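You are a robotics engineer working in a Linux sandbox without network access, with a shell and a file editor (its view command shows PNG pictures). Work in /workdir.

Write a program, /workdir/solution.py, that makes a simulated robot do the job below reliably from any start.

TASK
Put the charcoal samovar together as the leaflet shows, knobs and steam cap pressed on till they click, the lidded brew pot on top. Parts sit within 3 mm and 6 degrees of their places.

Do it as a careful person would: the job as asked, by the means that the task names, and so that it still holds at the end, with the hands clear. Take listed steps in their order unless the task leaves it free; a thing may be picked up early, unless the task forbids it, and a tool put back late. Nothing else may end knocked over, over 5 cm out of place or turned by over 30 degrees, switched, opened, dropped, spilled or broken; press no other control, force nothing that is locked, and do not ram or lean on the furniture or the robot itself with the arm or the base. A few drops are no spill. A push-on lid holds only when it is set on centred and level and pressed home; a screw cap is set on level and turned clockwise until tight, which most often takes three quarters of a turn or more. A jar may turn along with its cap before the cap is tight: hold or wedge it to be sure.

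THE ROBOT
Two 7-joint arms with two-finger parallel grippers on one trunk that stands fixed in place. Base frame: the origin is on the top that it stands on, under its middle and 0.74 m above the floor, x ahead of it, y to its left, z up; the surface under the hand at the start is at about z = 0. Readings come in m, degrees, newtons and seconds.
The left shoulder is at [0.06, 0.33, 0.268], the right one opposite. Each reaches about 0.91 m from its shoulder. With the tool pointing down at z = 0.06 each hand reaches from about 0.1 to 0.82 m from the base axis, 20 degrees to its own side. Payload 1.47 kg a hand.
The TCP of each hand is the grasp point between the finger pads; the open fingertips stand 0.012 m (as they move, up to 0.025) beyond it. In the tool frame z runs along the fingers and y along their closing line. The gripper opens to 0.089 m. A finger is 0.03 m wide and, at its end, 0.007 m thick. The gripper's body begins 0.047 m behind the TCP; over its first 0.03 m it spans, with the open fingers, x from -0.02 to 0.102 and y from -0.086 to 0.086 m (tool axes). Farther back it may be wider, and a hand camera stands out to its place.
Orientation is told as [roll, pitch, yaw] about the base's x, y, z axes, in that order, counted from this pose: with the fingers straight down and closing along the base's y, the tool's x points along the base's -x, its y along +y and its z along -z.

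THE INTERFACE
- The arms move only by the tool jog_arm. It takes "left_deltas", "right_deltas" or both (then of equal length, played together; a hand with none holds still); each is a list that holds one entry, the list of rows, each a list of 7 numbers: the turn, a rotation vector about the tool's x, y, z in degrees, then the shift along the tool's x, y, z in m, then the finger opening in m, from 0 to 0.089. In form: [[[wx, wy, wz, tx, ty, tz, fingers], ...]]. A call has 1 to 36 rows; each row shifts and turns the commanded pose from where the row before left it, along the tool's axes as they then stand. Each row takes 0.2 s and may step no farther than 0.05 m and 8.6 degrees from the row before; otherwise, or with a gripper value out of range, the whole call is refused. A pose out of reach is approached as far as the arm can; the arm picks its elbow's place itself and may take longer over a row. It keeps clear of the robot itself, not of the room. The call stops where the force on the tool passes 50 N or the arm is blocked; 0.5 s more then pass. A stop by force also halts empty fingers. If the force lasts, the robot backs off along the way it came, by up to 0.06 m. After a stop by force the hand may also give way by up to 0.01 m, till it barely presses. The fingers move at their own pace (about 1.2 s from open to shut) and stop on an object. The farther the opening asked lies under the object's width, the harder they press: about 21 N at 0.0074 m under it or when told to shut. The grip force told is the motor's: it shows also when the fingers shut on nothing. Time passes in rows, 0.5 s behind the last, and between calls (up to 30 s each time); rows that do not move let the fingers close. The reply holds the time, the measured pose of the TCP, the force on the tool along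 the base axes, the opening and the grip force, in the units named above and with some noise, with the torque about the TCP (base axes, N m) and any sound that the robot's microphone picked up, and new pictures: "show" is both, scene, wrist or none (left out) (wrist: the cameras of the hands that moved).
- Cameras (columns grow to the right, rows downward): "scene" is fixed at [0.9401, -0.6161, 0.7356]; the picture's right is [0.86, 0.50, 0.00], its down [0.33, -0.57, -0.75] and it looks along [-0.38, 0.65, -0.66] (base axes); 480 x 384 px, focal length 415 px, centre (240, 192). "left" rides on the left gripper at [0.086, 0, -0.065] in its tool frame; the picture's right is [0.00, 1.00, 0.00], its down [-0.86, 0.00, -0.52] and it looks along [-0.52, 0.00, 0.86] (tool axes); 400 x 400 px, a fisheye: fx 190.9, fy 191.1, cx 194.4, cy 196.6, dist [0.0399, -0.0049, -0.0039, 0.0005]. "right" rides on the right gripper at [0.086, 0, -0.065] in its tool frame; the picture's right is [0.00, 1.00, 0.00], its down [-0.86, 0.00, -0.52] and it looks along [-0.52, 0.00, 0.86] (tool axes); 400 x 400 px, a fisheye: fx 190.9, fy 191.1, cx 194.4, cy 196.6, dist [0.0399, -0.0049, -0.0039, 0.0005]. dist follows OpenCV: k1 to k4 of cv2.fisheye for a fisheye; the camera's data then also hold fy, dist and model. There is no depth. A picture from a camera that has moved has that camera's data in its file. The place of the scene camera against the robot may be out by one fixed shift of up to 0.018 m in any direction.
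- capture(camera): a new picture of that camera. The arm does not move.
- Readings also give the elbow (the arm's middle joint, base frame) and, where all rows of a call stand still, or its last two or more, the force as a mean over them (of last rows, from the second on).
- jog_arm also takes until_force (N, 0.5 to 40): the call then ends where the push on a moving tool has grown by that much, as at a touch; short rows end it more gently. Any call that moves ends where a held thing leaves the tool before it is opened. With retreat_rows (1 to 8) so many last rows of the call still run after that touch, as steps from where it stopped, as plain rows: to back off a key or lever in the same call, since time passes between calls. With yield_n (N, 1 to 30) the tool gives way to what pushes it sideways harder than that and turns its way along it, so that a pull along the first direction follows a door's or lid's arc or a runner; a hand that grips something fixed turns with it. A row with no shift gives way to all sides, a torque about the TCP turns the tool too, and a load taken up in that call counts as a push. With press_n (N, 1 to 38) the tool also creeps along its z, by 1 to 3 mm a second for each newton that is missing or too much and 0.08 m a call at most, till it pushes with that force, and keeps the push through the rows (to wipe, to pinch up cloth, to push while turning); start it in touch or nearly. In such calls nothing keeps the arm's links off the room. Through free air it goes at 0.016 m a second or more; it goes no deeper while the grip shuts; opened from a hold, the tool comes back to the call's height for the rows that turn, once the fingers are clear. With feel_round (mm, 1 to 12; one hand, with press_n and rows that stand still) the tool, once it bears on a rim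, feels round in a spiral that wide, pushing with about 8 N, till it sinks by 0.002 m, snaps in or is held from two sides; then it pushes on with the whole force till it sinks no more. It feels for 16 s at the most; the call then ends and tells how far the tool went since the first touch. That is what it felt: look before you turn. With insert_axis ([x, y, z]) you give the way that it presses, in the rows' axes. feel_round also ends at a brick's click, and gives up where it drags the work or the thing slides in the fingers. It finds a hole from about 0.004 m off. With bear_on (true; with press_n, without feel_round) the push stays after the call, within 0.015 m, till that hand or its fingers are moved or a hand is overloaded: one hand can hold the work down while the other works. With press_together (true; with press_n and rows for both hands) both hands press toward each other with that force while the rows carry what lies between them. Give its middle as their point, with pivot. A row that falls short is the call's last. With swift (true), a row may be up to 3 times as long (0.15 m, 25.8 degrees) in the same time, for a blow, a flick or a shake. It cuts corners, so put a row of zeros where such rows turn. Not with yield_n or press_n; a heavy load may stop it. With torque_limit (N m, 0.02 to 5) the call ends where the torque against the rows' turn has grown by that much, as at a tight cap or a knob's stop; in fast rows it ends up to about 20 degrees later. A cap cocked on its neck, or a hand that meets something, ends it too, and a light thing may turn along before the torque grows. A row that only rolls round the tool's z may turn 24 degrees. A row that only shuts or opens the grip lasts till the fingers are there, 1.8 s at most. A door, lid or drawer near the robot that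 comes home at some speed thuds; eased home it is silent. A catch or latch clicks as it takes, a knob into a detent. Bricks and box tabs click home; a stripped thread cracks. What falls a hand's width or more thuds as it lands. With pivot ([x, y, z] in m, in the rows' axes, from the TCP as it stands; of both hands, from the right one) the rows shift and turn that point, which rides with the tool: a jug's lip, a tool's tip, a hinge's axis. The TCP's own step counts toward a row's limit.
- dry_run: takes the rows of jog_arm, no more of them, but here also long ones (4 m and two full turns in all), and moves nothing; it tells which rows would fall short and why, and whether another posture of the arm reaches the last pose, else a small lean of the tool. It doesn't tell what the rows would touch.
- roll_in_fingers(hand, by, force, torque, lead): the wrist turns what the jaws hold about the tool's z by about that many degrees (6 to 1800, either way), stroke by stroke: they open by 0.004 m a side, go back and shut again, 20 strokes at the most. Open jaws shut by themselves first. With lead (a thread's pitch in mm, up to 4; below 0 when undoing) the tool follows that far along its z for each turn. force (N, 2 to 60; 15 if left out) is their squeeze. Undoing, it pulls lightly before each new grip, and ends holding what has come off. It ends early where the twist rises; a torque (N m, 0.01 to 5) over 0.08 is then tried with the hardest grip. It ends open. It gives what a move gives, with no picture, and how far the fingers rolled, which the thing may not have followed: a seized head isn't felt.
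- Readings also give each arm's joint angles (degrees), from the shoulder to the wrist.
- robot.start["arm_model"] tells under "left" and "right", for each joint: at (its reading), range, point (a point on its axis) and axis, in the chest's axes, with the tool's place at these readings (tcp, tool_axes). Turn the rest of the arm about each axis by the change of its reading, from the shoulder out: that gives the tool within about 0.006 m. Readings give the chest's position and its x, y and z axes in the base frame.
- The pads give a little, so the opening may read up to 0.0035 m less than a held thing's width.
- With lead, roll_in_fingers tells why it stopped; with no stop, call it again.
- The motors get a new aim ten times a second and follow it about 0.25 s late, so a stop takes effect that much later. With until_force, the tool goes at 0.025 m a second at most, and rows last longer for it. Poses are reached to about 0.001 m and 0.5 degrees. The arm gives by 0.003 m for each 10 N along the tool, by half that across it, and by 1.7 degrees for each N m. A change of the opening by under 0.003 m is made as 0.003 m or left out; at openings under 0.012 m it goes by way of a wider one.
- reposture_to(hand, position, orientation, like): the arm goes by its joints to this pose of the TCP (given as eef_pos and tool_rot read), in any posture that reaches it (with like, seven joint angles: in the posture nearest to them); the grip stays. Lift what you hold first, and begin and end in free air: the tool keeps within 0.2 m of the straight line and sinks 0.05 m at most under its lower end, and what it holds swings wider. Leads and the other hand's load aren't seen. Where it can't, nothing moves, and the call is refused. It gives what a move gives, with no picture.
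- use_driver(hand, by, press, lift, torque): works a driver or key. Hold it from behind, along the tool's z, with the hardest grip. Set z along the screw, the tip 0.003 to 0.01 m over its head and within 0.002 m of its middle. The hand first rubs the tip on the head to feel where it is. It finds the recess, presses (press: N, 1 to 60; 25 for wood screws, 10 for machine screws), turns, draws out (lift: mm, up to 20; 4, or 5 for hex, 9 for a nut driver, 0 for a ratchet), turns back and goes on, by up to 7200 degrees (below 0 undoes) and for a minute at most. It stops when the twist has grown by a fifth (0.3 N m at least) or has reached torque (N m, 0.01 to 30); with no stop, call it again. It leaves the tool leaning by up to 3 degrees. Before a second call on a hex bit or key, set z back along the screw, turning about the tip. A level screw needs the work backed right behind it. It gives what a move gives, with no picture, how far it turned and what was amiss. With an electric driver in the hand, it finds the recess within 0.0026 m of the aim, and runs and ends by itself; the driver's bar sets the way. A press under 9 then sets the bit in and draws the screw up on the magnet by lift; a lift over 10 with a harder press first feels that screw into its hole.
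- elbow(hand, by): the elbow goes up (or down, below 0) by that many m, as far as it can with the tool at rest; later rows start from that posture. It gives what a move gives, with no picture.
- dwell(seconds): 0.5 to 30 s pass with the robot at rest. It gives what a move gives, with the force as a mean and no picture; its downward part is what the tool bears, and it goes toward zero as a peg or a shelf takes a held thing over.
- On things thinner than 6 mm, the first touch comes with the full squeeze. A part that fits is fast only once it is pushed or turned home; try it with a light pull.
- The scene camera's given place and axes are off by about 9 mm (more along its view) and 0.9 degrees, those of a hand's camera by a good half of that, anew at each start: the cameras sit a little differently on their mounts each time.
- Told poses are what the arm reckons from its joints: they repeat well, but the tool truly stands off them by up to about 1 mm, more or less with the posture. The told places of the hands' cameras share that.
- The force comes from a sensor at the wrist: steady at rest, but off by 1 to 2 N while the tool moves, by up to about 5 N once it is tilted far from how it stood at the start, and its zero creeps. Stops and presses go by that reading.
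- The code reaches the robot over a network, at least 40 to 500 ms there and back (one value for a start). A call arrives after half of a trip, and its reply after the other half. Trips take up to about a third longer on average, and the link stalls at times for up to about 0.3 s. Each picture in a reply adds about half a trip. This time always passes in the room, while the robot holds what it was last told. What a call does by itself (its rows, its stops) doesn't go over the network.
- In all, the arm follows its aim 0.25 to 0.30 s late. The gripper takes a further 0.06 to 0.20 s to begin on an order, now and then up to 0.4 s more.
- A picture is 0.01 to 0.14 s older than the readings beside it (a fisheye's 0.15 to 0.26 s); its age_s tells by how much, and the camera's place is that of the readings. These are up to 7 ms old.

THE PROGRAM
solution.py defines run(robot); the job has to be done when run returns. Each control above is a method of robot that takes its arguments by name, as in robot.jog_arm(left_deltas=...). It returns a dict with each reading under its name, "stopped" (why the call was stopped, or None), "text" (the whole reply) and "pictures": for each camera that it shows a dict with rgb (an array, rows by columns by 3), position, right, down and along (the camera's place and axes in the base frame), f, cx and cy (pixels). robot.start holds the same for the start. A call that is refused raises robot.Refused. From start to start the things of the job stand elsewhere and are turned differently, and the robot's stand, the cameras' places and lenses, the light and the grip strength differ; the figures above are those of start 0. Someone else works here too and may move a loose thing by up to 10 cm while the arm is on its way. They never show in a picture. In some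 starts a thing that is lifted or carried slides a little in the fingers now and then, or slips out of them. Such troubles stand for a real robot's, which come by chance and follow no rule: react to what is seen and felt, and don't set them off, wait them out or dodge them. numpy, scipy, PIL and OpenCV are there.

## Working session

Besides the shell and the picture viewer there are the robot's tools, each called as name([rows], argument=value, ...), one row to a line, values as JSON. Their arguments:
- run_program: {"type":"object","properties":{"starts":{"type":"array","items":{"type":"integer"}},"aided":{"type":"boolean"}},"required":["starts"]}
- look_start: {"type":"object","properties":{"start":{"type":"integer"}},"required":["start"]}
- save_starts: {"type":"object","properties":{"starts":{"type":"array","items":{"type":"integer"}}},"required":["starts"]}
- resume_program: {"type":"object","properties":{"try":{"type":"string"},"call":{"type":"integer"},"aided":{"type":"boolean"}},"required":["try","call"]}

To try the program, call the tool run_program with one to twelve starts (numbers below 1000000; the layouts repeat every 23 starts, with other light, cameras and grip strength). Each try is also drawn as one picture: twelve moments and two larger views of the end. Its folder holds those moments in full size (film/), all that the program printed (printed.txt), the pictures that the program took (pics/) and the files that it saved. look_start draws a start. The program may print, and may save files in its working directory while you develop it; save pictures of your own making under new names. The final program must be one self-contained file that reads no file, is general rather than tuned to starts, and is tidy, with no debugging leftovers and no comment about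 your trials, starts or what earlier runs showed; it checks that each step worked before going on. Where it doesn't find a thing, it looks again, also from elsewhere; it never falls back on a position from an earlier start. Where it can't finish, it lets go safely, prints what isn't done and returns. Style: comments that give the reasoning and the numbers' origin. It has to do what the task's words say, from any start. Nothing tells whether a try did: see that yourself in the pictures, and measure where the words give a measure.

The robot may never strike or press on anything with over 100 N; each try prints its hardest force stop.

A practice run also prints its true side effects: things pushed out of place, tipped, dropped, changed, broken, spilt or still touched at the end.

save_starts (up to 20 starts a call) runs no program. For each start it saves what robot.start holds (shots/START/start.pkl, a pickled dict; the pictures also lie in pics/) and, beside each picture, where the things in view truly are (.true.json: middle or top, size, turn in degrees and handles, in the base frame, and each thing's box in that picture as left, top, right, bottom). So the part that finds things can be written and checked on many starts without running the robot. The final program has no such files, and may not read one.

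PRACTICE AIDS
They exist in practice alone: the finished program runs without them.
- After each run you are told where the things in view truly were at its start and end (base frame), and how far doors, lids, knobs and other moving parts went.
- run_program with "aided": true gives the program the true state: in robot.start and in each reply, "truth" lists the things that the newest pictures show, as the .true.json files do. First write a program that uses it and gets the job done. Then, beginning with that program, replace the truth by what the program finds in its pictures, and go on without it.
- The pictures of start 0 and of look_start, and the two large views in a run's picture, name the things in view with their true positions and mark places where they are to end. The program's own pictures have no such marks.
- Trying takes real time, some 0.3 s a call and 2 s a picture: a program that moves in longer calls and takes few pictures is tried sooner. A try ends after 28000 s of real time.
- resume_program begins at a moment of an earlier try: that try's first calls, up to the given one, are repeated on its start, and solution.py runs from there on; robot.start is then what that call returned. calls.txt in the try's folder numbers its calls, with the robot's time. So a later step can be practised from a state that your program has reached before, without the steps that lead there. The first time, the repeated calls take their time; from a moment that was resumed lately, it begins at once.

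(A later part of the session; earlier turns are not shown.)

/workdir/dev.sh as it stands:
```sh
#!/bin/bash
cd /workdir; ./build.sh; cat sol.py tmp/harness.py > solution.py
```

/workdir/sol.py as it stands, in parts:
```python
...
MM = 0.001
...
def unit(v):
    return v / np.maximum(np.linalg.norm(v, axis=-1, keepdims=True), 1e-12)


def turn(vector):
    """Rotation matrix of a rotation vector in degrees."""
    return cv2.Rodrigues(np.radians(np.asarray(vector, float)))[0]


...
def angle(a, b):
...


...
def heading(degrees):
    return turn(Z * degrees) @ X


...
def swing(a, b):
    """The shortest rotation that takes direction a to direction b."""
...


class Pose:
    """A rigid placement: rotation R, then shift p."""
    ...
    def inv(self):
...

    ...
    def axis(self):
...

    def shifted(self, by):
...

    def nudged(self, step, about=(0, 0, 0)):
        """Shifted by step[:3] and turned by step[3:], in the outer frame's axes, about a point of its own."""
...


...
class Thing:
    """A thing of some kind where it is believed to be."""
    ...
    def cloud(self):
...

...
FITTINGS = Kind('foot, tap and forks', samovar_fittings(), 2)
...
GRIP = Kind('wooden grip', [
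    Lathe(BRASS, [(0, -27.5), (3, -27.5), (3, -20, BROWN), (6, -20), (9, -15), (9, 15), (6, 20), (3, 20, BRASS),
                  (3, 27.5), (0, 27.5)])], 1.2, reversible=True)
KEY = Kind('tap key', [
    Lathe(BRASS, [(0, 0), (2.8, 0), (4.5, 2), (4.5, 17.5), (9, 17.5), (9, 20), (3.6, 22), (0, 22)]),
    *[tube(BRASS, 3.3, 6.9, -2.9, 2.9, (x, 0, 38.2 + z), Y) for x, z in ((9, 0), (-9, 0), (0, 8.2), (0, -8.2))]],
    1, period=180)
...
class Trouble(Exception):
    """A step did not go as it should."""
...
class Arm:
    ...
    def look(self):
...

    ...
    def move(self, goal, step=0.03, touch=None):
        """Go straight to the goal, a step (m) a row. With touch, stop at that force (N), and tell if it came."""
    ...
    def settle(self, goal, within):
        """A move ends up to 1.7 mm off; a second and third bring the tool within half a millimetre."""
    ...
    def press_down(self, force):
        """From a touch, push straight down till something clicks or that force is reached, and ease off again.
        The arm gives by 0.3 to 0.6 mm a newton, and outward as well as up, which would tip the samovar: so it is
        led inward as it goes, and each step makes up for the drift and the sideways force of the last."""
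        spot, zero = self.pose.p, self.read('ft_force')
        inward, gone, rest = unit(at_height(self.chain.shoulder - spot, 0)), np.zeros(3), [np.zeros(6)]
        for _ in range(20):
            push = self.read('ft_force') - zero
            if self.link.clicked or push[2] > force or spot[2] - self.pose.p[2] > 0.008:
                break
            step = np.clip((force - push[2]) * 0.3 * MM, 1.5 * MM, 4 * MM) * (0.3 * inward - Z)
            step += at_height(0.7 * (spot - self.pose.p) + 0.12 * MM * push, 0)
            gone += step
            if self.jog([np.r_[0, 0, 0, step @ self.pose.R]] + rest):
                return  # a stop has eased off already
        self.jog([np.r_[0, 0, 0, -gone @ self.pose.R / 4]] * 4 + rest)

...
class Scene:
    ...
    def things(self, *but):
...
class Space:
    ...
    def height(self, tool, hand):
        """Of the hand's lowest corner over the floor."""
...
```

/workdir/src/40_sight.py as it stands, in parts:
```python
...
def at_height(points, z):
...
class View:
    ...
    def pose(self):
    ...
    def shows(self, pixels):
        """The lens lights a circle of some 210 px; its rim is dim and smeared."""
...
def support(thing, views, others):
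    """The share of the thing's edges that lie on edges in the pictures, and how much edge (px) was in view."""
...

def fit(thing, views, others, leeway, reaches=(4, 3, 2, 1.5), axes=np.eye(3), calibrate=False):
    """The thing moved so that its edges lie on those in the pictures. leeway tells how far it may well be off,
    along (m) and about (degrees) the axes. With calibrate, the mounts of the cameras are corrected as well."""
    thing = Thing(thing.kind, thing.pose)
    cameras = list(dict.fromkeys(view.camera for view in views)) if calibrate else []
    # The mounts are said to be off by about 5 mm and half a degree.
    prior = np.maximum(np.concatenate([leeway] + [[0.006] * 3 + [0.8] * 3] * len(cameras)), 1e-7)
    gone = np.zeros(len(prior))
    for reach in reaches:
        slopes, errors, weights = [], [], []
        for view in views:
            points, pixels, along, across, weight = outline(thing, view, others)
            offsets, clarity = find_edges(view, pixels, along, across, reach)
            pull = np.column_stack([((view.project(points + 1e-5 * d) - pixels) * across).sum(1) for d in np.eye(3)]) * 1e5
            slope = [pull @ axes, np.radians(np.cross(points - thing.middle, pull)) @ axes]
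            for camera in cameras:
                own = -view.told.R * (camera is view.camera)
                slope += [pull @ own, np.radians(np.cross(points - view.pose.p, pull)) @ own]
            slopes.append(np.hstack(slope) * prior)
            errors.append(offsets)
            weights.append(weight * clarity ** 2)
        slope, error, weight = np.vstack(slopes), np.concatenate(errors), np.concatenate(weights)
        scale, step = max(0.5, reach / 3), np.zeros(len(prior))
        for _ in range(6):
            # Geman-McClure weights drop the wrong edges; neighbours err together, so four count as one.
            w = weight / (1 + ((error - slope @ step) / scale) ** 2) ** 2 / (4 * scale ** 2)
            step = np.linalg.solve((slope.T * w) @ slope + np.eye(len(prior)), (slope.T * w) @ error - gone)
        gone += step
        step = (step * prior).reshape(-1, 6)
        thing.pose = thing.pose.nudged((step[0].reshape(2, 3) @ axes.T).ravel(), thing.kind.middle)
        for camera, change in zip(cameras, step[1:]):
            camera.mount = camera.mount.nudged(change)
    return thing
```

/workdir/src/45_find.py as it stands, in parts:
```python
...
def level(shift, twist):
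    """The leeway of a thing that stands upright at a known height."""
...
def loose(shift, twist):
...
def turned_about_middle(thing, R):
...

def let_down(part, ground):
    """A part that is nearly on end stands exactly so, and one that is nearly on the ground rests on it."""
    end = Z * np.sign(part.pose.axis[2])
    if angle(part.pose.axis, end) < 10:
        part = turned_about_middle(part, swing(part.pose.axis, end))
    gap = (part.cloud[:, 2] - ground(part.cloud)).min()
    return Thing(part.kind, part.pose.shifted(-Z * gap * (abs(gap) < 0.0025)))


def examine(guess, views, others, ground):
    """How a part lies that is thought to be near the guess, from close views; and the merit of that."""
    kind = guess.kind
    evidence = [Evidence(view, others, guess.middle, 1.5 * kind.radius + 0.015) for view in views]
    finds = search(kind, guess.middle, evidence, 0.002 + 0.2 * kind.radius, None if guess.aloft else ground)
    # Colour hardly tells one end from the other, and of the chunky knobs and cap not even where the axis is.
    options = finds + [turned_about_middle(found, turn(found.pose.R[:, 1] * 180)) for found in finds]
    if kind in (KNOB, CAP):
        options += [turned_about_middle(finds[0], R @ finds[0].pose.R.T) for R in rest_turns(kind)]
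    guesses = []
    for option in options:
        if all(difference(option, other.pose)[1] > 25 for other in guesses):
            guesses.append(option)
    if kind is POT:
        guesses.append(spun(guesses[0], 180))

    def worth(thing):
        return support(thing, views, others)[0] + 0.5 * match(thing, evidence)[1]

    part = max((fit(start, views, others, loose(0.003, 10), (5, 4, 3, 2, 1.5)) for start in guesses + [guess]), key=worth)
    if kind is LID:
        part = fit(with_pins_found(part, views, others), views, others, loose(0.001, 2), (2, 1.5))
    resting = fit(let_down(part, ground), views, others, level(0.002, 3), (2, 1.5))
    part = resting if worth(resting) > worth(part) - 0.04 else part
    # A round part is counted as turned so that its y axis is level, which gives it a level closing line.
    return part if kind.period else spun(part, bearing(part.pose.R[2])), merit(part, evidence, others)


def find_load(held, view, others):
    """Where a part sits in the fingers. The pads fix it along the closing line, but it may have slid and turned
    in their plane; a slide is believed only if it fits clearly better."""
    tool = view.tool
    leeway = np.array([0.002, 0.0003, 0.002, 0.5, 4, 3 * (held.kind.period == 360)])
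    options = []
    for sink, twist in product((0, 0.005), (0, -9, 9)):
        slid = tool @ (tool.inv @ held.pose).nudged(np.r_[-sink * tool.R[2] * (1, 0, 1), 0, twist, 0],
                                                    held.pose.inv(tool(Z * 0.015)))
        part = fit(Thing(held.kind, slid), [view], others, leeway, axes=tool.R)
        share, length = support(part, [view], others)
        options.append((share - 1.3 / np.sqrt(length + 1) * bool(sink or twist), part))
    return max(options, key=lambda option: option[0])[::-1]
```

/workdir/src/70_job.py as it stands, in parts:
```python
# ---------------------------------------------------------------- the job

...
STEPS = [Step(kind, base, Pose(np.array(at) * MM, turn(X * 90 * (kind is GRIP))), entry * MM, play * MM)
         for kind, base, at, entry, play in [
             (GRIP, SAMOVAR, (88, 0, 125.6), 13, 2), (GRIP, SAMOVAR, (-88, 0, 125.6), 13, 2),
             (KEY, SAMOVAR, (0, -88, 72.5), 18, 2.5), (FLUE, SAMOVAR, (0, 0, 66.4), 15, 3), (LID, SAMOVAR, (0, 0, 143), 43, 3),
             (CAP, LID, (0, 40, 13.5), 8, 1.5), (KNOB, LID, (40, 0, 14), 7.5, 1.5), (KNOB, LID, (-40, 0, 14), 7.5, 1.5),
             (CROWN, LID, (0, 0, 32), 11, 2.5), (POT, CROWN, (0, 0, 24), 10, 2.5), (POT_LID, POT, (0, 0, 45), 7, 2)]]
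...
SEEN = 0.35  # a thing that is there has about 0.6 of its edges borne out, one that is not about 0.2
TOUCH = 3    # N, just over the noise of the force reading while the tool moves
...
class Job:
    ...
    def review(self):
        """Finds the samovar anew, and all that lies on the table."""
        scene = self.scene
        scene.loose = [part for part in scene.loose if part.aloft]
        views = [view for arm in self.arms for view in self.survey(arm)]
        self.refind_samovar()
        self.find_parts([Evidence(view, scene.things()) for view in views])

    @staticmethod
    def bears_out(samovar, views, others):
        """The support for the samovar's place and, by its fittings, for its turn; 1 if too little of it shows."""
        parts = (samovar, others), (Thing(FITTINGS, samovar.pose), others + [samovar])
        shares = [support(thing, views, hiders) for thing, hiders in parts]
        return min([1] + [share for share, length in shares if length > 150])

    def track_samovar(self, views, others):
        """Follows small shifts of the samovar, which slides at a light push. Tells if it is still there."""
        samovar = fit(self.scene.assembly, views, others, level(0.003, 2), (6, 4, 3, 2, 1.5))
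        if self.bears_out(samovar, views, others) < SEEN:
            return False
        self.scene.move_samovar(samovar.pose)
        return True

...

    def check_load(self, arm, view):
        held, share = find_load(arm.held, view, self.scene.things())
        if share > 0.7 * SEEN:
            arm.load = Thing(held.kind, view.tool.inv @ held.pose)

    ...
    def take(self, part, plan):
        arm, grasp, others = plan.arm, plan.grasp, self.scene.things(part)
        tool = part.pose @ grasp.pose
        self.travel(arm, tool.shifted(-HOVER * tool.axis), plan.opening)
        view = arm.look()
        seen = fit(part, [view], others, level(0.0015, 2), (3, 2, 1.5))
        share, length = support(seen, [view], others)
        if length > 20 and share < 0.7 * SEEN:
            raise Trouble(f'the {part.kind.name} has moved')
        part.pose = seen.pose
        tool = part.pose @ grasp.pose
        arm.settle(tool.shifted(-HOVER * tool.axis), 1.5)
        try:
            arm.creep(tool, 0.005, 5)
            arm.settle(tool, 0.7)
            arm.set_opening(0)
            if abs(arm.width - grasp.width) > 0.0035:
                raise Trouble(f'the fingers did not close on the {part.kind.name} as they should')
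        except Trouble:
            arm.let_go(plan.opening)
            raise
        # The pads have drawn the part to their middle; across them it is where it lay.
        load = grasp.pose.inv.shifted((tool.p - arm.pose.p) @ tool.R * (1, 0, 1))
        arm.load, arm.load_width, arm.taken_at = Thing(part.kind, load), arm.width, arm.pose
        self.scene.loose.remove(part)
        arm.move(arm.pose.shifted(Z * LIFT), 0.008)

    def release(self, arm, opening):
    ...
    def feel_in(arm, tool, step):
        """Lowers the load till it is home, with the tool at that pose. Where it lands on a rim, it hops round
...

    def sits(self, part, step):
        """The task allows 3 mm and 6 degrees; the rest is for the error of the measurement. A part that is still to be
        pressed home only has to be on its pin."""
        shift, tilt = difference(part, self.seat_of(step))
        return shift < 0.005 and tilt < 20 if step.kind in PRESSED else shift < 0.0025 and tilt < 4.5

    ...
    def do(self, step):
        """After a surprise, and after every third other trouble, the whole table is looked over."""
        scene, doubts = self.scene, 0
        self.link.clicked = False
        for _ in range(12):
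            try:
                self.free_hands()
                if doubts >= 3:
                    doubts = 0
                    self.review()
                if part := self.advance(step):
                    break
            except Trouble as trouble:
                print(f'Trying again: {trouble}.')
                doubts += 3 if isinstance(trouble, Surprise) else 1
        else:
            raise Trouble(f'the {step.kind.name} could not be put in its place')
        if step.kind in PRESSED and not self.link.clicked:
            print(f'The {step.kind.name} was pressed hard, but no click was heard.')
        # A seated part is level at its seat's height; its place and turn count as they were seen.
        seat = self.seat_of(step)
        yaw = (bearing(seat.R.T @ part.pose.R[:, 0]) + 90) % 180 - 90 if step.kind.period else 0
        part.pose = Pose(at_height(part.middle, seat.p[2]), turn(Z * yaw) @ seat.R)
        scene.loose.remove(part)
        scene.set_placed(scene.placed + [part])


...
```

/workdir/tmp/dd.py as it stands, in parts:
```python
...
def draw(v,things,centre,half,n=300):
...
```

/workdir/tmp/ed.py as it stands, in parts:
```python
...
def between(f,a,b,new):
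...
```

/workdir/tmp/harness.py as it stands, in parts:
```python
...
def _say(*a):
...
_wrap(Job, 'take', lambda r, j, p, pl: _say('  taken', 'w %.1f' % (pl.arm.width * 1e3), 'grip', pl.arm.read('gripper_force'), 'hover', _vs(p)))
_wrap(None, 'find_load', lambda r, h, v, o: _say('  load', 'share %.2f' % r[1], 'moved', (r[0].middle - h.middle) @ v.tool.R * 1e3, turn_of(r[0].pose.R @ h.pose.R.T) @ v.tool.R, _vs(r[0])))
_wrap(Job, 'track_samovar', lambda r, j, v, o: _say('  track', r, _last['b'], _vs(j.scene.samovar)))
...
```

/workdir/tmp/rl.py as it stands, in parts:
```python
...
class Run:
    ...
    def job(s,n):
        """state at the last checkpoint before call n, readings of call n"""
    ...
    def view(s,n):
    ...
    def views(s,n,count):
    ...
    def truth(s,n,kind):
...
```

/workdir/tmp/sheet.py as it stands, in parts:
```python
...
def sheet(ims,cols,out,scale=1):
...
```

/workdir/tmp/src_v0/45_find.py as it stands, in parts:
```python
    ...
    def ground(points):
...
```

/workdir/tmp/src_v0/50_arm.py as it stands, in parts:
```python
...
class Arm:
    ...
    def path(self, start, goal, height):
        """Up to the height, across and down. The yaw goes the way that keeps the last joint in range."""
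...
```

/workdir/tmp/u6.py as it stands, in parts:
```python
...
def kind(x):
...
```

View /workdir/tmp/a.png

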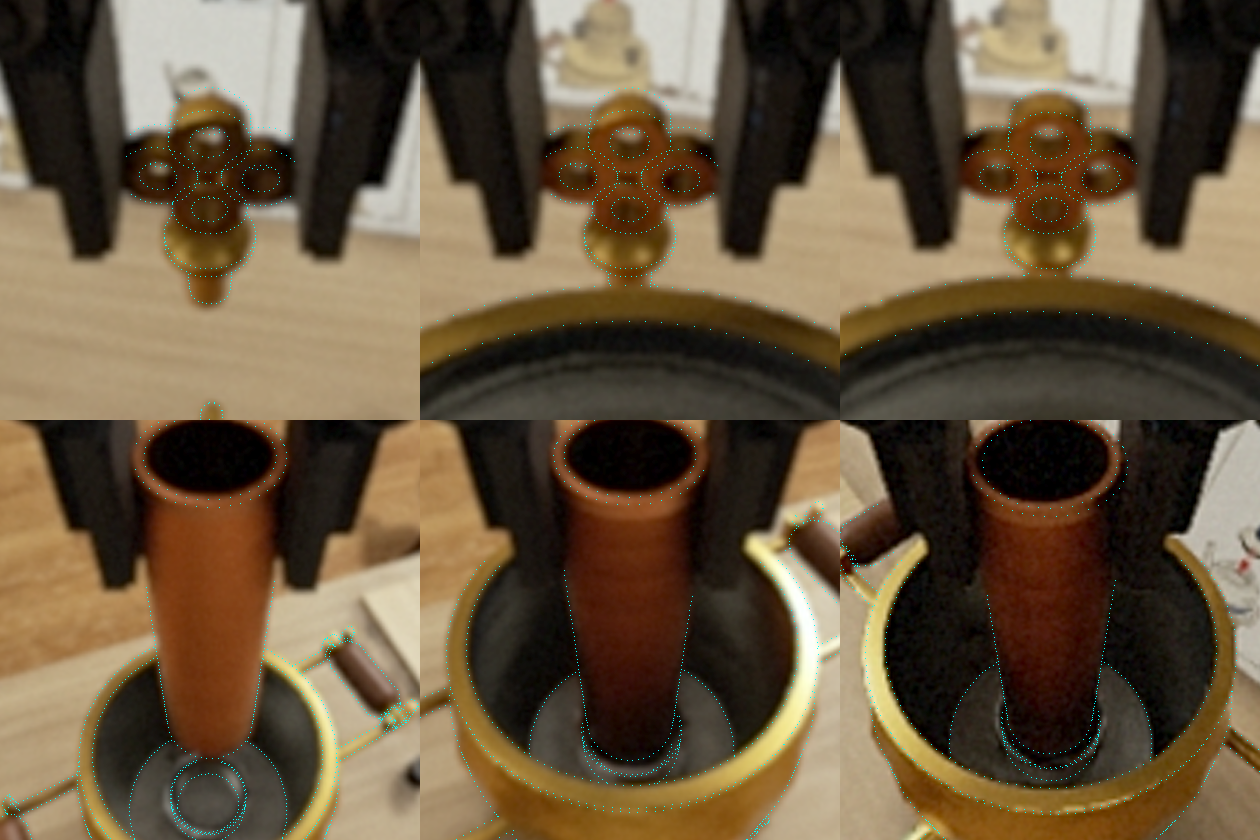

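```bash
cd /workdir && cat > tmp/e1.py <<'E'
import sys; sys.path.insert(0,'tmp'); from ed import *
between('40_sight.py','def fit(thing','    cameras = list(','''def fit(thing, views, others, leeway, reaches=(4, 3, 2, 1.5), axes=np.eye(3), pivot=None, calibrate=False):
    """The thing moved so that its edges lie on those in the pictures. leeway tells how far it may well be off,
    along (m) and about (degrees) the axes, which run through its middle or a pivot in its own frame.
    With calibrate, the mounts of the cameras are corrected as well."""
    thing, pivot = Thing(thing.kind, thing.pose), thing.kind.middle if pivot is None else pivot
''')
sub('40_sight.py','np.cross(points - thing.middle, pull)','np.cross(points - thing.pose(pivot), pull)')
sub('40_sight.py','.ravel(), thing.kind.middle)','.ravel(), pivot)')
between('45_find.py','def let_down(','def examine(','''def let_down(part, ground):
    """A part that is nearly on the ground rests on it."""
    gap = (part.cloud[:, 2] - ground(part.cloud)).min()
    return Thing(part.kind, part.pose.shifted(-Z * gap * (abs(gap) < 0.0025)))


''')
between('45_find.py','    resting = fit(let_down(','    # A round part is counted','''    # One that is nearly on end stands exactly so, unless that fits clearly worse.
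    end = Z * np.sign(part.pose.axis[2])
    upright = turned_about_middle(part, swing(part.pose.axis, end)) if angle(part.pose.axis, end) < 10 else part
    part, upright = (fit(let_down(option, ground), views, others, level(0.002, 3), (2, 1.5)) for option in (part, upright))
    part = upright if worth(upright) > worth(part) - 0.04 else part
''')
between('45_find.py','def find_load(',None,'''def find_load(held, view, others, lifted):
    """Where a part sits in the fingers, and the support for that. One picture tells little of its distance, so all
    but one way of shifting must be known. The pads fix it along the closing line. Till it is lifted, the ground fixes
    its height. After that it can only sink and swing, which is believed if it fits clearly better than staying put."""
    tool, pivot = view.tool, held.pose.inv(view.tool(Z * 0.015))
    line = tool.R[:, 1]
    forward = unit(np.cross(line, Z))
    axes = np.column_stack([forward, line, np.cross(forward, line)])
    spin = 3 * (held.kind.period == 360)
    if not lifted:
        part = fit(held, [view], others, np.array([2 * MM, 0.3 * MM, 0.2 * MM, 0.5, 1, spin]), axes=axes, pivot=pivot)
        return part, support(part, [view], others)[0]
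    options = [(held, support(held, [view], others)[0])]
    for sink, twist in product((0, 0.005), (0, -9, 9)):
        slid = Thing(held.kind, held.pose.nudged(np.r_[-sink * axes[:, 2], twist * line], pivot))
        part = fit(slid, [view], others, np.array([0.5 * MM, 0.3 * MM, 2.5 * MM, 0.5, 4, spin]), axes=axes, pivot=pivot)
        share, length = support(part, [view], others)
        options.append((part, share - (1.3 + 0.7 * bool(sink or twist)) / np.sqrt(length + 1)))
    return max(options, key=lambda option: option[1])
''')
between('70_job.py','    def check_load(','    # -------','''    def check_load(self, arm, view, lifted=True):
        held, share = find_load(arm.held, view, self.scene.things(), lifted)
        if share > 0.7 * SEEN:
            arm.load = Thing(held.kind, view.tool.inv @ held.pose)

''')
sub('70_job.py','''        self.scene.loose.remove(part)
        arm.move(arm.pose''','''        self.scene.loose.remove(part)
        self.check_load(arm, arm.look(), lifted=False)
        arm.move(arm.pose''')
between('70_job.py','    @staticmethod\n    def feel_in','    def sits(','''    def feel_in(self, arm, tool, step):
        """Lowers the load till it is home, with the tool at that pose. Where it lands on a rim, it hops round
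        the aim: feeling sideways would drag the samovar along. 8 N is the most that does not slide a part, and bends
        the arm by up to 5 mm. A part that has clicked is not lifted again, as it would take the lid along."""
        for hop in [0 * X] + [ring * step.play * heading(yaw + 30 * ring) for ring in (1, 2) for yaw in range(0, 360, 60)]:
            over = tool.shifted(hop + Z * (step.entry + 0.004))
            if hop.any():
                arm.move(Pose(at_height(arm.pose.p, over.p[2]), over.R), 0.005)
            arm.settle(over, 0.4)
            for force in (TOUCH, 8, 8):
                arm.move(tool.shifted(hop - Z * 0.008), 0.002, force)
                gap = arm.pose.p[2] - tool.p[2]
                if gap < -0.006:
                    raise Trouble(f'the {step.kind.name} met no seat')
                if gap < 0.0025:
                    return
                if gap > step.entry - 0.003 and not self.link.clicked:
                    break
            if self.link.clicked:
                return
        raise Trouble(f'the {step.kind.name} does not go in')

''')
between('70_job.py','        """The support for the samovar','    def track_samovar','''        """The support for the samovar's place and, by its fittings, for its turn; 1 if too little of it shows.
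        The thin fittings blur more than the rest and get about 0.75 of its support."""
        parts = (samovar, others, 1), (Thing(FITTINGS, samovar.pose), others + [samovar], 0.75)
        shares = [(*support(thing, views, hiders), usual) for thing, hiders, usual in parts]
        return min([1] + [share / usual for share, length, usual in shares if length > 150])

''')
sub('70_job.py','for _ in range(12):','for _ in range(20):')
sub('tmp/harness.py',"lambda r, h, v, o: _say('  load', 'share","lambda r, h, v, o, l: _say('  load' if l else '  rest', 'share")
E
python3 tmp/e1.py && ./dev.sh; cat > tmp/v3.py <<'E'
"""slide recovery on logged in-hand views"""
from rl import *
import re
for run in ('016','017'):
  r=Run(run)
  for line in open(r.dir+'/printed.txt'):
    if '-- step' in line: K=STEPS[int(line.split('step')[1].split()[0])].kind
    if 'plan' in line: seat='seat' in line
    if ' load ' in line and seat:
        n=int(line[1:5]); j=r.job(n); v=r.view(n); sc=j.scene
        if abs(sc.samovar.pose.R@sc.samovar.pose.R.T-np.eye(3)).max()>1e-3: continue
        u=min(r.truth(n,K),key=lambda u:np.linalg.norm(u['centre']-v.tool.p)); c=np.array(u['centre'])
        if u['tilt']%180 not in(0,1,179) and K is not GRIP: continue
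        R=turn(Z*u['yaw'])@turn(X*90*(K is GRIP)); t=Thing(K,Pose(c-R@K.middle,R)); oth=sc.things(*[p for p in sc.loose if p.kind is K])
        t,s=find_load(t,v,oth,False); out=f'{run} {n} {K.name:12} rest {s:.2f} {(t.middle-c)@v.tool.R*1e3}'
        piv=t.pose.inv(v.tool(Z*.015))
        for sink,tw in ((0,0),(1.5,0),(4,0),(0,4),(2,-7)):
            b=Thing(K,t.pose.nudged(np.r_[Z*sink*MM,tw*v.tool.R[:,1]],piv)); f,s=find_load(b,v,oth,True)
            e=(f.pose.p-t.pose.p)*1e3 if K is not GRIP else (f.middle-t.middle)*1e3
            out+=f' | {np.hypot(*e[:2]):.1f} {e[2]:+.1f} {angle(f.pose.axis,t.pose.axis):.0f}'
        print(out)
E
./py tmp/v3.py
```

```text
016 69 wooden grip  rest 0.67 [-0.65  0.18  0.02] | 0.0 +0.0 0 | 0.1 +0.0 0 | 0.0 +4.0 0 | 0.2 +0.1 1 | 0.3 -0.1 0
016 71 wooden grip  rest 0.71 [-0.04  0.15  0.03] | 0.0 +0.0 0 | 0.1 -0.0 0 | 1.1 -0.8 0 | 0.1 +0.1 1 | 0.2 -0.2 0
016 111 wooden grip  rest 0.43 [-0.55  0.22 -0.02] | 0.6 -0.4 1 | 0.6 -0.3 1 | 0.6 -0.6 1 | 0.5 -0.3 2 | 0.7 -0.9 1
016 114 wooden grip  rest 0.73 [-0.18  0.2   0.03] | 0.0 +0.0 0 | 0.1 -0.1 0 | 0.2 -0.3 0 | 0.1 -0.1 1 | 0.5 -0.7 0
016 143 wooden grip  rest 0.67 [-0.06  0.44  0.02] | 0.0 +0.0 0 | 0.0 -0.2 1 | 0.0 +4.0 0 | 0.2 -0.2 1 | 0.4 -0.7 1
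016 146 wooden grip  rest 0.72 [-0.21  0.31  0.03] | 0.0 +0.0 0 | 0.0 -0.0 0 | 0.0 +4.0 0 | 0.2 +0.0 1 | 0.4 -0.4 0
016 180 tap key      rest 0.44 [-0.69  0.36  0.01] | 0.0 +0.0 0 | 1.4 +0.2 2 | 1.2 +0.1 2 | 0.6 -0.0 1 | 3.6 +0.4 5
016 183 tap key      rest 0.48 [ 0.01  0.48 -0.01] | 0.0 +0.0 0 | 0.5 +0.0 1 | 0.5 -0.1 1 | 0.5 -0.0 1 | 0.4 -0.2 1
016 243 flue         rest 0.56 [0.42 0.3  0.02] | 0.0 +0.0 0 | 0.0 +1.5 0 | 0.3 +1.6 0 | 0.1 -0.2 0 | 0.4 -0.4 0
016 245 flue         rest 0.34 [ 0.43 -0.    0.01] | 0.0 +0.0 0 | 0.0 +1.5 0 | 4.2 +1.9 2 | 7.3 +0.4 4 | 3.6 -0.4 2
016 284 ring lid     rest 0.70 [-1.07  0.77  0.14] | 0.0 +0.0 0 | 0.2 -0.2 0 | 0.2 -0.2 0 | 0.2 -0.2 0 | 0.2 -0.2 0
016 287 ring lid     rest 0.66 [-1.09  0.25 -0.25] | 0.0 +0.0 0 | 0.1 +0.3 0 | 0.2 +0.3 0 | 0.2 +0.3 0 | 0.1 +0.3 0
016 482 steam cap    rest 0.80 [-0.14  0.15  0.02] | 0.0 +0.0 0 | 0.7 -0.4 2 | 0.4 -0.1 2 | 1.4 -0.8 5 | 1.5 -0.8 5
016 484 steam cap    rest 0.54 [0.9  0.13 0.01] | 0.0 +0.0 0 | 0.3 +0.2 1 | 0.1 -0.2 0 | 1.2 +0.1 4 | 1.9 -0.6 7
016 525 lid knob     rest 0.63 [-0.43  0.17  0.  ] | 0.0 +0.0 0 | 0.2 +0.3 0 | 0.2 -0.1 1 | 0.7 +0.6 2 | 0.2 -0.3 1
016 528 lid knob     rest 0.56 [0.37 0.14 0.01] | 0.0 +0.0 0 | 0.7 +0.3 2 | 0.7 +0.4 2 | 1.1 +0.5 3 | 0.8 +0.3 3
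016 571 lid knob     rest 0.83 [ 0.06 -0.18  0.01] | 0.0 +0.0 0 | 0.2 +0.1 0 | 0.1 -0.1 0 | 0.3 +0.2 1 | 0.5 -0.3 2
016 573 lid knob     rest 0.60 [-0.37  0.03 -0.  ] | 0.0 +0.0 0 | 0.3 +0.3 1 | 0.4 +0.5 1 | 0.6 +0.5 2 | 0.9 -0.4 3
016 612 crown        rest 0.59 [0.79 0.18 0.01] | 0.0 +0.0 0 | 0.5 -0.3 0 | 0.5 -0.3 0 | 0.4 -0.3 0 | 0.7 -0.4 1
016 615 crown        rest 0.58 [ 1.68  0.11 -0.24] | 0.0 +0.0 0 | 0.1 -0.1 0 | 0.2 -0.1 0 | 0.1 -0.0 0 | 0.4 -0.2 0
017 72 wooden grip  rest 0.49 [0.59 0.18 0.01] | 0.0 +0.0 0 | 0.2 +0.2 0 | 0.0 +4.0 0 | 0.5 +1.1 4 | 0.6 +2.0 7
017 74 wooden grip  rest 0.55 [0.28 0.2  0.02] | 0.0 +0.0 0 | 0.1 +0.0 0 | 0.0 +4.0 0 | 0.3 +0.0 4 | 0.7 -1.0 1
017 119 wooden grip  rest 0.61 [0.68 0.07 0.04] | 0.0 +0.0 0 | 0.2 -0.1 1 | 0.9 -0.3 0 | 0.3 +0.0 4 | 0.6 -0.5 1
017 121 wooden grip  rest 0.21 [ 0.64  0.09 -0.01] | 0.0 +0.0 0 | 0.9 -0.1 1 | 1.2 -0.0 1 | 0.3 -0.0 4 | 1.1 -0.5 1
017 154 tap key      rest 0.48 [0.54 0.28 0.02] | 1.2 -1.0 1 | 1.2 -0.9 1 | 1.0 -1.0 1 | 0.6 -1.1 1 | 3.0 -0.7 4
017 156 tap key      rest 0.49 [0.93 0.27 0.05] | 0.0 +0.0 0 | 1.8 -0.1 2 | 1.7 -0.2 2 | 2.2 -0.1 3 | 3.9 +0.4 5
017 193 tap key      rest 0.51 [0.77 0.49 0.05] | 0.0 +0.0 0 | 0.4 -0.2 0 | 0.5 -0.4 0 | 0.4 -0.3 0 | 2.5 -0.3 3
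017 196 tap key      rest 0.50 [0.3  0.34 0.02] | 0.0 +0.0 0 | 1.0 +0.0 1 | 2.9 +0.6 4 | 2.9 +0.1 4 | 3.5 +0.5 5
017 267 flue         rest 0.61 [-0.86 -0.22  0.04] | 0.0 -0.0 0 | 1.8 -0.7 1 | 1.8 -0.8 1 | 2.1 -0.7 1 | 0.2 -0.7 0
017 270 flue         rest 0.47 [ 1.17  0.14 -0.06] | 0.0 -0.0 0 | 0.5 +0.2 0 | 0.5 +0.1 0 | 0.6 +0.1 0 | 0.5 +0.0 0
017 335 ring lid     rest 0.65 [-0.82  0.46 -0.22] | 0.0 +0.0 0 | 0.2 +0.5 0 | 0.2 +0.5 0 | 0.2 +0.5 0 | 0.1 +0.8 1
017 337 ring lid     rest 0.64 [-1.02  0.31 -0.09] | 0.0 +0.0 0 | 0.0 +0.2 0 | 0.0 +0.3 0 | 0.0 +0.2 0 | 0.3 +0.7 1
017 379 steam cap    rest 0.53 [ 1.13  0.06 -0.17] | 0.0 +0.0 0 | 2.4 -1.3 10 | 1.6 -0.1 10 | 1.0 -0.1 4 | 3.7 -1.4 17
017 382 steam cap    rest 0.55 [ 0.03 -0.    0.01] | 0.0 +0.0 0 | 0.1 +0.0 0 | 0.1 -0.1 0 | 1.0 -0.1 4 | 1.6 -0.4 7
017 583 lid knob     rest 0.82 [-0.62  0.05  0.04] | 0.0 +0.0 0 | 0.5 -0.2 2 | 0.4 -0.1 2 | 0.3 -0.2 0 | 1.1 -0.5 3
017 586 lid knob     rest 0.73 [-0.52  0.27  0.01] | 0.0 +0.0 0 | 0.1 +0.0 0 | 0.1 +0.1 0 | 0.3 +0.1 1 | 0.6 -0.3 2
017 624 lid knob     rest 0.64 [ 1.4  -0.27  0.02] | 0.7 -0.6 2 | 0.6 -0.4 2 | 0.7 -0.5 2 | 0.6 -0.5 1 | 1.2 -0.8 4
017 626 lid knob     rest 0.72 [ 1.21 -0.14  0.06] | 0.0 +0.0 0 | 0.3 -0.2 1 | 0.2 -0.1 1 | 0.1 -0.2 0 | 0.9 -0.5 3
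017 665 crown        rest 0.62 [0.35 0.31 0.02] | 0.0 +0.0 0 | 0.1 +0.0 0 | 0.1 +0.0 0 | 0.1 -0.0 0 | 0.1 -0.1 0
017 668 crown        rest 0.56 [-0.11  0.5   0.04] | 0.0 +0.0 0 | 0.2 -0.1 0 | 0.2 -0.1 0 | 0.2 -0.1 0 | 0.2 -0.1 0
017 701 brew pot     rest 0.70 [-0.09 -0.31 -0.06] | 0.0 +0.0 0 | 0.1 +0.1 0 | 0.1 +0.1 0 | 0.1 +0.1 0 | 0.1 +0.1 0
017 704 brew pot     rest 0.69 [-0.02 -0.51 -0.09] | 0.0 +0.0 0 | 0.1 +0.1 0 | 0.1 +0.1 0 | 0.2 +0.1 0 | 0.2 +0.0 0
017 739 pot lid      rest 0.59 [-1.27 -0.22 -0.23] | 0.0 +0.0 0 | 0.6 +0.6 1 | 0.6 +0.8 1 | 0.7 +0.7 2 | 0.4 +0.2 0
017 742 pot lid      rest 0.59 [-1.24 -0.11 -0.2 ] | 0.0 +0.0 0 | 0.4 +0.2 1 | 0.4 +0.3 1 | 0.7 +0.2 2 | 0.5 -0.2 1
```

```bash
cd /workdir && cat > tmp/v4.py <<'E'
from rl import *
ims=[]
for run,n in (('016',69),('016',143),('017',72),('017',121)):
    r=Run(run); K=GRIP; j=r.job(n); v=r.view(n); sc=j.scene
    u=min(r.truth(n,K),key=lambda u:np.linalg.norm(u['centre']-v.tool.p)); c=np.array(u['centre'])
    R=turn(Z*u['yaw'])@turn(X*90); t=Thing(K,Pose(c,R)); oth=sc.things(*[p for p in sc.loose if p.kind is K])
    t,s=find_load(t,v,oth,False); b=Thing(K,t.pose.shifted(Z*.004)); print(support(t,[v],oth),support(b,[v],oth))
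    ims+=[draw(v,[t],c,.04,320),draw(v,[b],c,.04,320)]
sheet(ims,4,'tmp/a.png')
E
./py tmp/v4.py
```

```text
(np.float64(0.6681805739116347), np.float64(118.11193949430356)) (np.float64(0.2215289251487376), np.float64(121.1183277583773))
(np.float64(0.6693983342933163), np.float64(122.83935263902637)) (np.float64(0.23829394389367198), np.float64(118.22702818483411))
(np.float64(0.49030815402687383), np.float64(124.41422715341551)) (np.float64(0.23373601485924234), np.float64(121.83216295939235))
(np.float64(0.20574304045431363), np.float64(119.01031004128477)) (np.float64(0.16599343376442907), np.float64(118.29796329665331))
```

View /workdir/tmp/a.png

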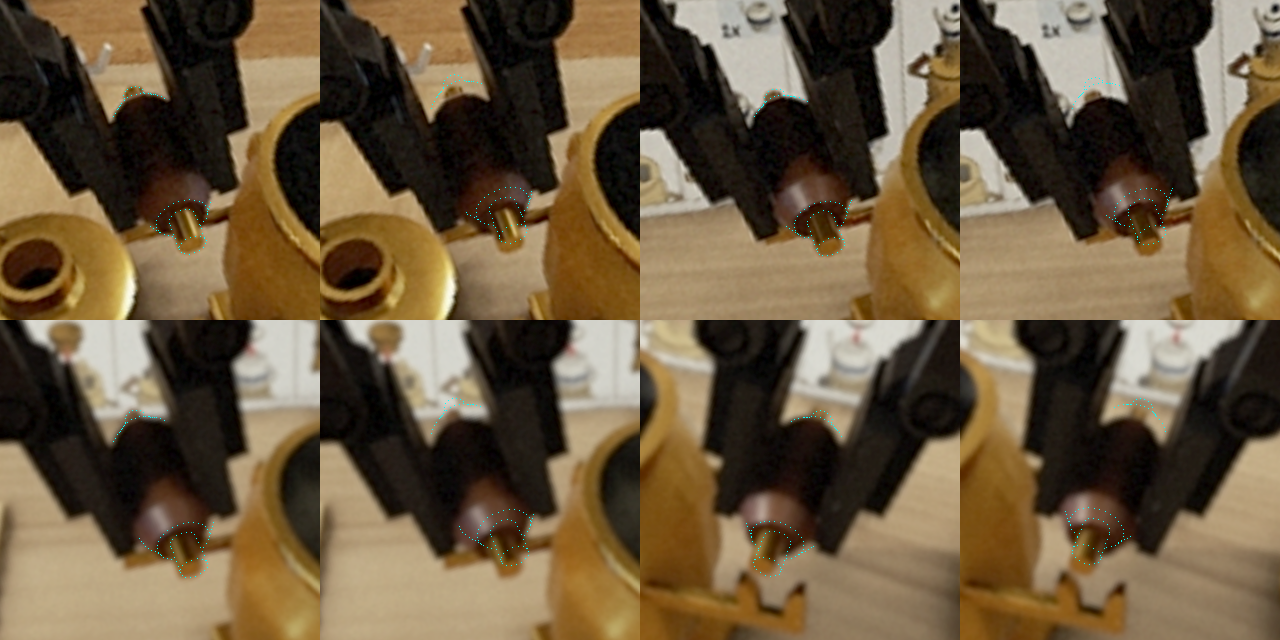

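run_program(starts=[30], aided=true)

```text
start 30: the program ran to its end; ended at 1441 s after 708 calls; force stops 0; side effects: none; picture: runs/018_start30/film.png
truly, at the start (base frame, m): charcoal samovar middle [0.505, -0.033, 0.075], turned -133.0 degrees; copper flue middle [0.436, -0.427, 0.07], turned 48.0 degrees; ring lid middle [0.394, 0.328, 0.024], turned 9.0 degrees; tap key middle [0.723, -0.284, 0.007], turned -74.0 degrees; wooden grip middle [0.688, -0.175, 0.009], turned 88.0 degrees; wooden grip middle [0.306, -0.25, 0.009], turned 10.0 degrees; samovar crown middle [0.551, 0.315, 0.027], turned 59.0 degrees; little brew pot middle [0.54, 0.179, 0.036], turned -154.0 degrees; brew pot lid middle [0.656, 0.19, 0.023], turned 142.0 degrees; black lid knob middle [0.679, -0.434, 0.021], turned 48.0 degrees; black lid knob middle [0.494, -0.241, 0.021], turned 163.0 degrees; steam cap middle [0.439, -0.309, 0.019], turned -99.0 degrees; samovar leaflet middle [0.2, -0.038, 0.133], turned 90.0 degrees; polishing board middle [0.54, -0.315, 0.015], turned 90.0 degrees; drying board middle [0.545, 0.247, 0.005], turned 85.0 degrees
truly, at the end (base frame, m): charcoal samovar middle [0.505, -0.027, 0.075], turned -135.0 degrees; copper flue middle [0.436, -0.427, 0.07], turned 48.0 degrees; ring lid middle [0.394, 0.328, 0.024], turned 9.0 degrees; tap key middle [0.723, -0.284, 0.007], turned -74.0 degrees; wooden grip middle [0.463, -0.109, 0.126], turned 45.0 degrees; wooden grip middle [0.589, 0.015, 0.126], turned -136.0 degrees; samovar crown middle [0.551, 0.315, 0.027], turned 59.0 degrees; little brew pot middle [0.54, 0.179, 0.036], turned -154.0 degrees; brew pot lid middle [0.656, 0.19, 0.023], turned 142.0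 degrees; black lid knob middle [0.679, -0.434, 0.021], turned 48.0 degrees; black lid knob middle [0.494, -0.241, 0.021], turned 163.0 degrees; steam cap middle [0.439, -0.309, 0.019], turned -99.0 degrees; gilt-rimmed glass middle [0.338, 0.535, 0.051], turned 90.0 degrees; glass holder middle [0.422, 0.508, 0.038], turned 90.0 degrees; gilt-rimmed glass middle [0.338, 0.655, 0.051], turned 90.0 degrees; glass board middle [0.38, 0.57, 0.005], turned 90.0 degrees
REFOUND [526. -47.   0.] [[0.72, 3644.19], [0.69, 505.83]] d[1.1 0.3 0. ] yaw-0.4
[ 615  1226s]    REVIEW ring lid [393.1 327.9  24. ] tilt 11
[ 615  1226s]    REVIEW flue [ 436.7 -427.2   69.8] tilt 0
[ 615  1226s]    REVIEW brew pot [538.3 179.5  37. ] tilt 0
[ 615  1226s]    REVIEW crown [549.7 315.4  27.3] tilt 1
[ 615  1226s]    REVIEW pot lid [654.7 191.   24.8] tilt 0
[ 615  1226s]    REVIEW tap key [ 723.6 -283.1    6.4] tilt 106
[ 615  1226s]    REVIEW lid knob [ 494.6 -240.7   19.3] tilt 1
[ 615  1226s]    REVIEW lid knob [ 680.1 -434.    20.1] tilt 0
[ 615  1226s]    REVIEW steam cap [ 439.6 -308.9   17.5] tilt 2
[ 615  1226s] -- step 2 tap key
[ 626  1262s] examine tap key [ 723.2 -283.5    7.1] merit 0.61 d[0.2 0.5 0.1] tilt 106.6/106 yaw-1.3
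Trying again: no hand can get at the tap key.
[ 626  1262s] -- step 2 tap key
[ 638  1291s] examine tap key [ 723.3 -283.5    7.4] merit 0.63 d[0.3 0.5 0.4] tilt 105.5/106 yaw-0.7
Trying again: no hand can get at the tap key.
[ 638  1291s] -- step 2 tap key
[ 650  1320s] examine tap key [ 723.2 -283.6    7.2] merit 0.61 d[0.2 0.4 0.2] tilt 105.7/106 yaw-0.8
Trying again: no hand can get at the tap key.
[ 683  1369s] REFOUND [525.9 -46.9   0. ] [[0.73, 3654.68], [0.68, 508.63]] d[1.  0.4 0. ] yaw-0.5
[ 683  1369s]    REVIEW ring lid [398.1 326.2  23.3] tilt 4
[ 683  1369s]    REVIEW flue [ 436.8 -427.7   69.4] tilt 0
[ 683  1369s]    REVIEW brew pot [538.4 178.8  36.8] tilt 0
[ 683  1369s]    REVIEW crown [549.7 315.1  27.5] tilt 0
[ 683  1369s]    REVIEW pot lid [655.7 190.3  24.2] tilt 1
[ 683  1369s]    REVIEW tap key [ 723.7 -283.3    6.4] tilt 106
[ 683  1369s]    REVIEW lid knob [ 494.6 -241.1   19.5] tilt 1
[ 683  1369s]    REVIEW lid knob [ 680.4 -434.2   19.6] tilt 1
[ 683  1369s]    REVIEW steam cap [ 439.8 -309.    17.7] tilt 5
[ 683  1369s] -- step 2 tap key
[ 694  1406s] examine tap key [ 723.2 -283.4    6.9] merit 0.61 d[ 0.2  0.6 -0.1] tilt 105.7/106 yaw-0.3
Trying again: no hand can get at the tap key.
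[ 694  1406s] -- step 2 tap key
[ 706  1436s] examine tap key [ 723.1 -283.5    7.2] merit 0.62 d[0.1 0.5 0.2] tilt 105.9/106 yaw-1.0
Trying again: no hand can get at the tap key.
Giving up: the tap key could not be put in its place. Not in place: tap key, flue, ring lid, steam cap, lid knob, lid knob, crown, brew pot, pot lid
[ 708  1441s] END {'reposture_to': array([218. , 470.3, 677.3]), 'capture': array([208. , 127.4,   0. ]), 'jog_arm': array([282. , 567.8, 764. ])} pictures 208 cpu 130
```

```bash
cd /workdir; cut -c1-170 runs/018_start30/printed.txt | head -70; cat > tmp/v5.py <<'E'
from rl import *
r=Run('018'); j=r.job(706); V=r.views(706,3); u=r.truth(706,KEY)[0]; print(u); c=np.array(u['centre'])
k=[p for p in j.scene.loose if p.kind is KEY][0]; k,_=examine(k,V,j.scene.things(k),j.scene.ground); print(k.pose.R,k.pose.p)
sheet([draw(v,[k]+j.scene.boards,c,.06,420) for v in V],3,'tmp/a.png')
E
./py tmp/v5.py
```

```text
[  23    28s] calibrated left [ 1.   0.8 10.7] [-0.7  0.4 -0.1] [[0.71, 5896.62], [0.71, 1083.7]] d[-0.9  0.2  0. ] yaw0.4
[  47    66s] calibrated right [ 4.2 -3.2 -4.8] [ 0.4 -0.5  0. ] [[0.74, 5678.68], [0.73, 999.2]] d[0.6 0.2 0. ] yaw0.2
[  47    66s]    samovar [526.4 -52.1  75. ] tilt 0 yaw -133
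[  47    66s]    leaflet [200.6 -41.2 132.5] tilt 0 yaw 91
[  47    66s]    holders and rails [ 540.9 -315.3   19.5] tilt 0 yaw 90
[  47    66s]    board [ 540.9 -315.3    5. ] tilt 0 yaw 90
[  47    66s]    board [543.2 247.1   5. ] tilt 0 yaw 85
[  47    66s]    ring lid [392.7 327.5  23.6] tilt 11 yaw -57
[  47    66s]    flue [ 436.5 -427.5   69.6] tilt 0 yaw 10
[  47    66s]    brew pot [538.6 178.7  36.7] tilt 0 yaw -154
[  47    66s]    crown [549.5 314.9  26.7] tilt 1 yaw -4
[  47    66s]    pot lid [655.4 190.1  24.4] tilt 0 yaw 9
[  47    66s]    tap key [ 723.4 -283.4    6.9] tilt 106 yaw 107
[  47    66s]    wooden grip [ 688.7 -174.8    9. ] tilt 91 yaw 88
[  47    66s]    wooden grip [ 320.5 -248.9    8.3] tilt 91 yaw 6
[  47    66s]    lid knob [ 494.8 -241.1   19.8] tilt 1 yaw 11
[  47    66s]    lid knob [ 679.9 -433.8   20.2] tilt 4 yaw -8
[  47    66s]    steam cap [ 439.7 -309.3   18.6] tilt 3 yaw 18
[  47    66s] -- step 0 wooden grip
[  58   109s] examine wooden grip [ 320.4 -248.2    9.1] merit 0.64 d[ 0.4 -0.2  0.1] yaw1.1 tilt -0.3
[  58   109s] plan wooden grip seat right cost 3.6 lean 10 5 w 55.0 open 75 67 gcost 1.60
[  66   127s]   rest share 0.46 moved [-0.2  0.2  0. ] [-0.1 -0.   0. ] d[1.2 0.4 0.1] yaw0.0 tilt -0.2
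[  67   129s]   taken w 54.8 grip 22.6 hover d[1.4 0.5 0.1] yaw0.4 tilt -0.3
[  71   135s]   load share 0.81 moved [-0.6  0.2  0.3] [-0.  -1.6 -0. ] d[0.2 0.3 0.1] yaw0.1 tilt -0.3
[  71   135s]   track True [[0.72, 955.97], [0.7, 137.16]] d[0.6 0.2 0. ] yaw0.2
[  73   138s]   load share 0.77 moved [-0.3  0.  -0.2] [-0.  -1.1 -0. ] d[ 0.6 -0.1  0.2] yaw0.2 tilt 0.3
[  73   138s]   track True [[0.56, 764.05], [0.78, 80.47]] d[ 0.4 -0.1  0. ] yaw0.1
[  77   150s]     touch 3 short by [-0.4  0.6 24. ] F [0.3 0.9 0.4]
[  82   156s]     touch 3 short by [-0.4  0.3 22.5] F [0.6 1.3 0.5]
[  87   162s]     touch 3 short by [-0.1  1.1 22.5] F [0.5 0.8 0.3]
[  92   167s]     touch 3 short by [ 0.2 -0.1 23.9] F [0.5 0.4 0.4]
[  97   173s]     touch 3 short by [-0.4  0.  24.4] F [0.5 0.7 0.5]
[ 102   178s]     touch 3 short by [ 0.2  0.3 24.1] F [0.4 0.  0.6]
[ 107   184s]     touch 3 short by [ 0.5  1.  23.1] F [0.3 0.9 0.8]
[ 112   190s]     touch 3 short by [-0.2 -0.  22.3] F [0.2 0.5 0.2]
[ 116   194s]     touch 3 short by [ 0.1  1.  22.4] F [0.1 0.7 0.7]
[ 121   200s]     touch 3 short by [ 0.3  0.1 24. ] F [0.3 0.5 0.3]
[ 126   206s]     touch 3 short by [ 0.2 -0.  24.2] F [0.1 0.3 0.7]
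[ 131   211s]     touch 3 short by [ 0.6  0.6 23.6] F [0.2 0.  0.8]
[ 136   217s]     touch 3 short by [ 0.2 -0.1 21.8] F [1.1 0.  0.5]
Trying again: the wooden grip does not go in.
[ 140   229s]   load share 0.74 moved [-0.  -0.3 -0.8] [ 0.4  0.2 -0. ] d[-0.5 -0.5 -0.5] yaw-0.5 tilt -0.2
[ 142   234s]     touch 3 short by [-0.8  0.2  8.3] F [0.2 0.4 0.9]
[ 144   237s]   put aside [ 546.3 -371.    19.3] tilt 90
[ 144   237s] -- step 0 wooden grip
[ 157   270s] examine wooden grip [ 688.9 -175.2    9.1] merit 0.68 d[ 0.9 -0.2  0.1] yaw-0.5 tilt 0.6
[ 157   270s] plan wooden grip seat right cost 3.3 lean 1 0 w 55.0 open 75 67 gcost 1.50
[ 168   292s]   rest share 0.56 moved [0.1 0.3 0. ] [-0. -0.  0.] d[ 0.5 -0.1  0.1] yaw-0.1 tilt 0.3
[ 169   294s]   taken w 54.8 grip 23.3 hover d[ 0.  -0.1  0.1] yaw-0.3 tilt 0.6
[ 173   300s]   load share 0.79 moved [-0.1  0.2  0.6] [ 0.1  0.  -0. ] d[-0.1 -0.6 -0.4] yaw-1.9 tilt -0.1
[ 173   300s]   track False [[0.28, 889.09], [0.22, 123.05]] d[ 0.4 -6.1  0. ] yaw2.1
[ 180   312s] REFOUND [524.5 -46.8  -0. ] [[0.67, 3488.98], [0.64, 599.95]] d[-0.4  0.4 -0. ] yaw-0.4
Trying again: the wooden grip cannot be put down the way it is held.
[ 184   326s]   load share 0.78 moved [-0.1 -0.3 -0.3] [ 0.1 -0.1 -0. ] d[-0.5  0.3 -0. ] yaw-1.0 tilt -0.1
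[ 186   331s]     touch 3 short by [0.3 0.3 7.7] F [-0.4  0.1  0.3]
[ 188   335s]   put aside [ 562.2 -266.    18.7] tilt 90
[ 188   335s] -- step 0 wooden grip
[ 201   366s] examine wooden grip [ 563.1 -266.    19. ] merit 0.80 d[1.1 0.  0. ] yaw-0.8 tilt -0.2
[ 201   366s] plan wooden grip seat right cost 0.4 lean 0 15 w 18.000000000000004 open 38 30 gcost 0.00
[ 210   383s]   rest share 0.41 moved [-0.2  0.3  0. ] [-0.   0.2 -0. ] d[ 0.4 -0.5  0. ] yaw-1.5 tilt -0.4
[ 211   385s]   taken w 17.5 grip 22.8 hover d[ 0.1 -0.1  0. ] yaw-1.6 tilt -0.2
[ 215   392s]   load share 0.54 moved [-0.1  0.4 -0.7] [-0.1  0.5 -0. ] d[0.4 0.2 1. ] yaw0.7 tilt -0.4
[ 215   392s]   track True [[0.67, 1220.12], [0.77, 237.87]] d[ 1.6  0.6 -0. ] yaw-0.3
[ 218   396s]   load share 0.62 moved [-0.1 -0.1  0.6] [ 0.  -0.4 -0. ] d[ 1.6 -0.4  0.7] yaw1.6 tilt 0.5
[ 218   396s]   track True [[0.68, 1144.47], [0.79, 242.49]] d[ 1.1  0.6 -0. ] yaw-0.2
[ 222   403s]     touch 3 short by [-0.2  0.3  8.7] F [-0.7 -0.3  1.2]
[ 233   423s]   track True [[0.64, 1629.12], [0.66, 331.3]] d[ 1.1  0.7 -0. ] yaw-0.4
[ 233   423s]   sits True [-0.2  0.2  0.6] deg 0.5 d[0.7 0.7 0.2] yaw0.0 tilt -0.2
[ 233   423s] DONE wooden grip cpu 35
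[ 233   423s] -- step 1 wooden grip
{'name': 'tap key', 'centre': [0.723, -0.284, 0.007], 'size': [0.032, 0.018, 0.053], 'yaw': -74.0, 'tilt': 106, 'foot_top_z': [-0.01, 0.024]}
[[-0.26  0.29  0.92]
 [ 0.96 -0.02  0.28]
 [ 0.1   0.96 -0.27]] [ 0.7  -0.29  0.01]
```

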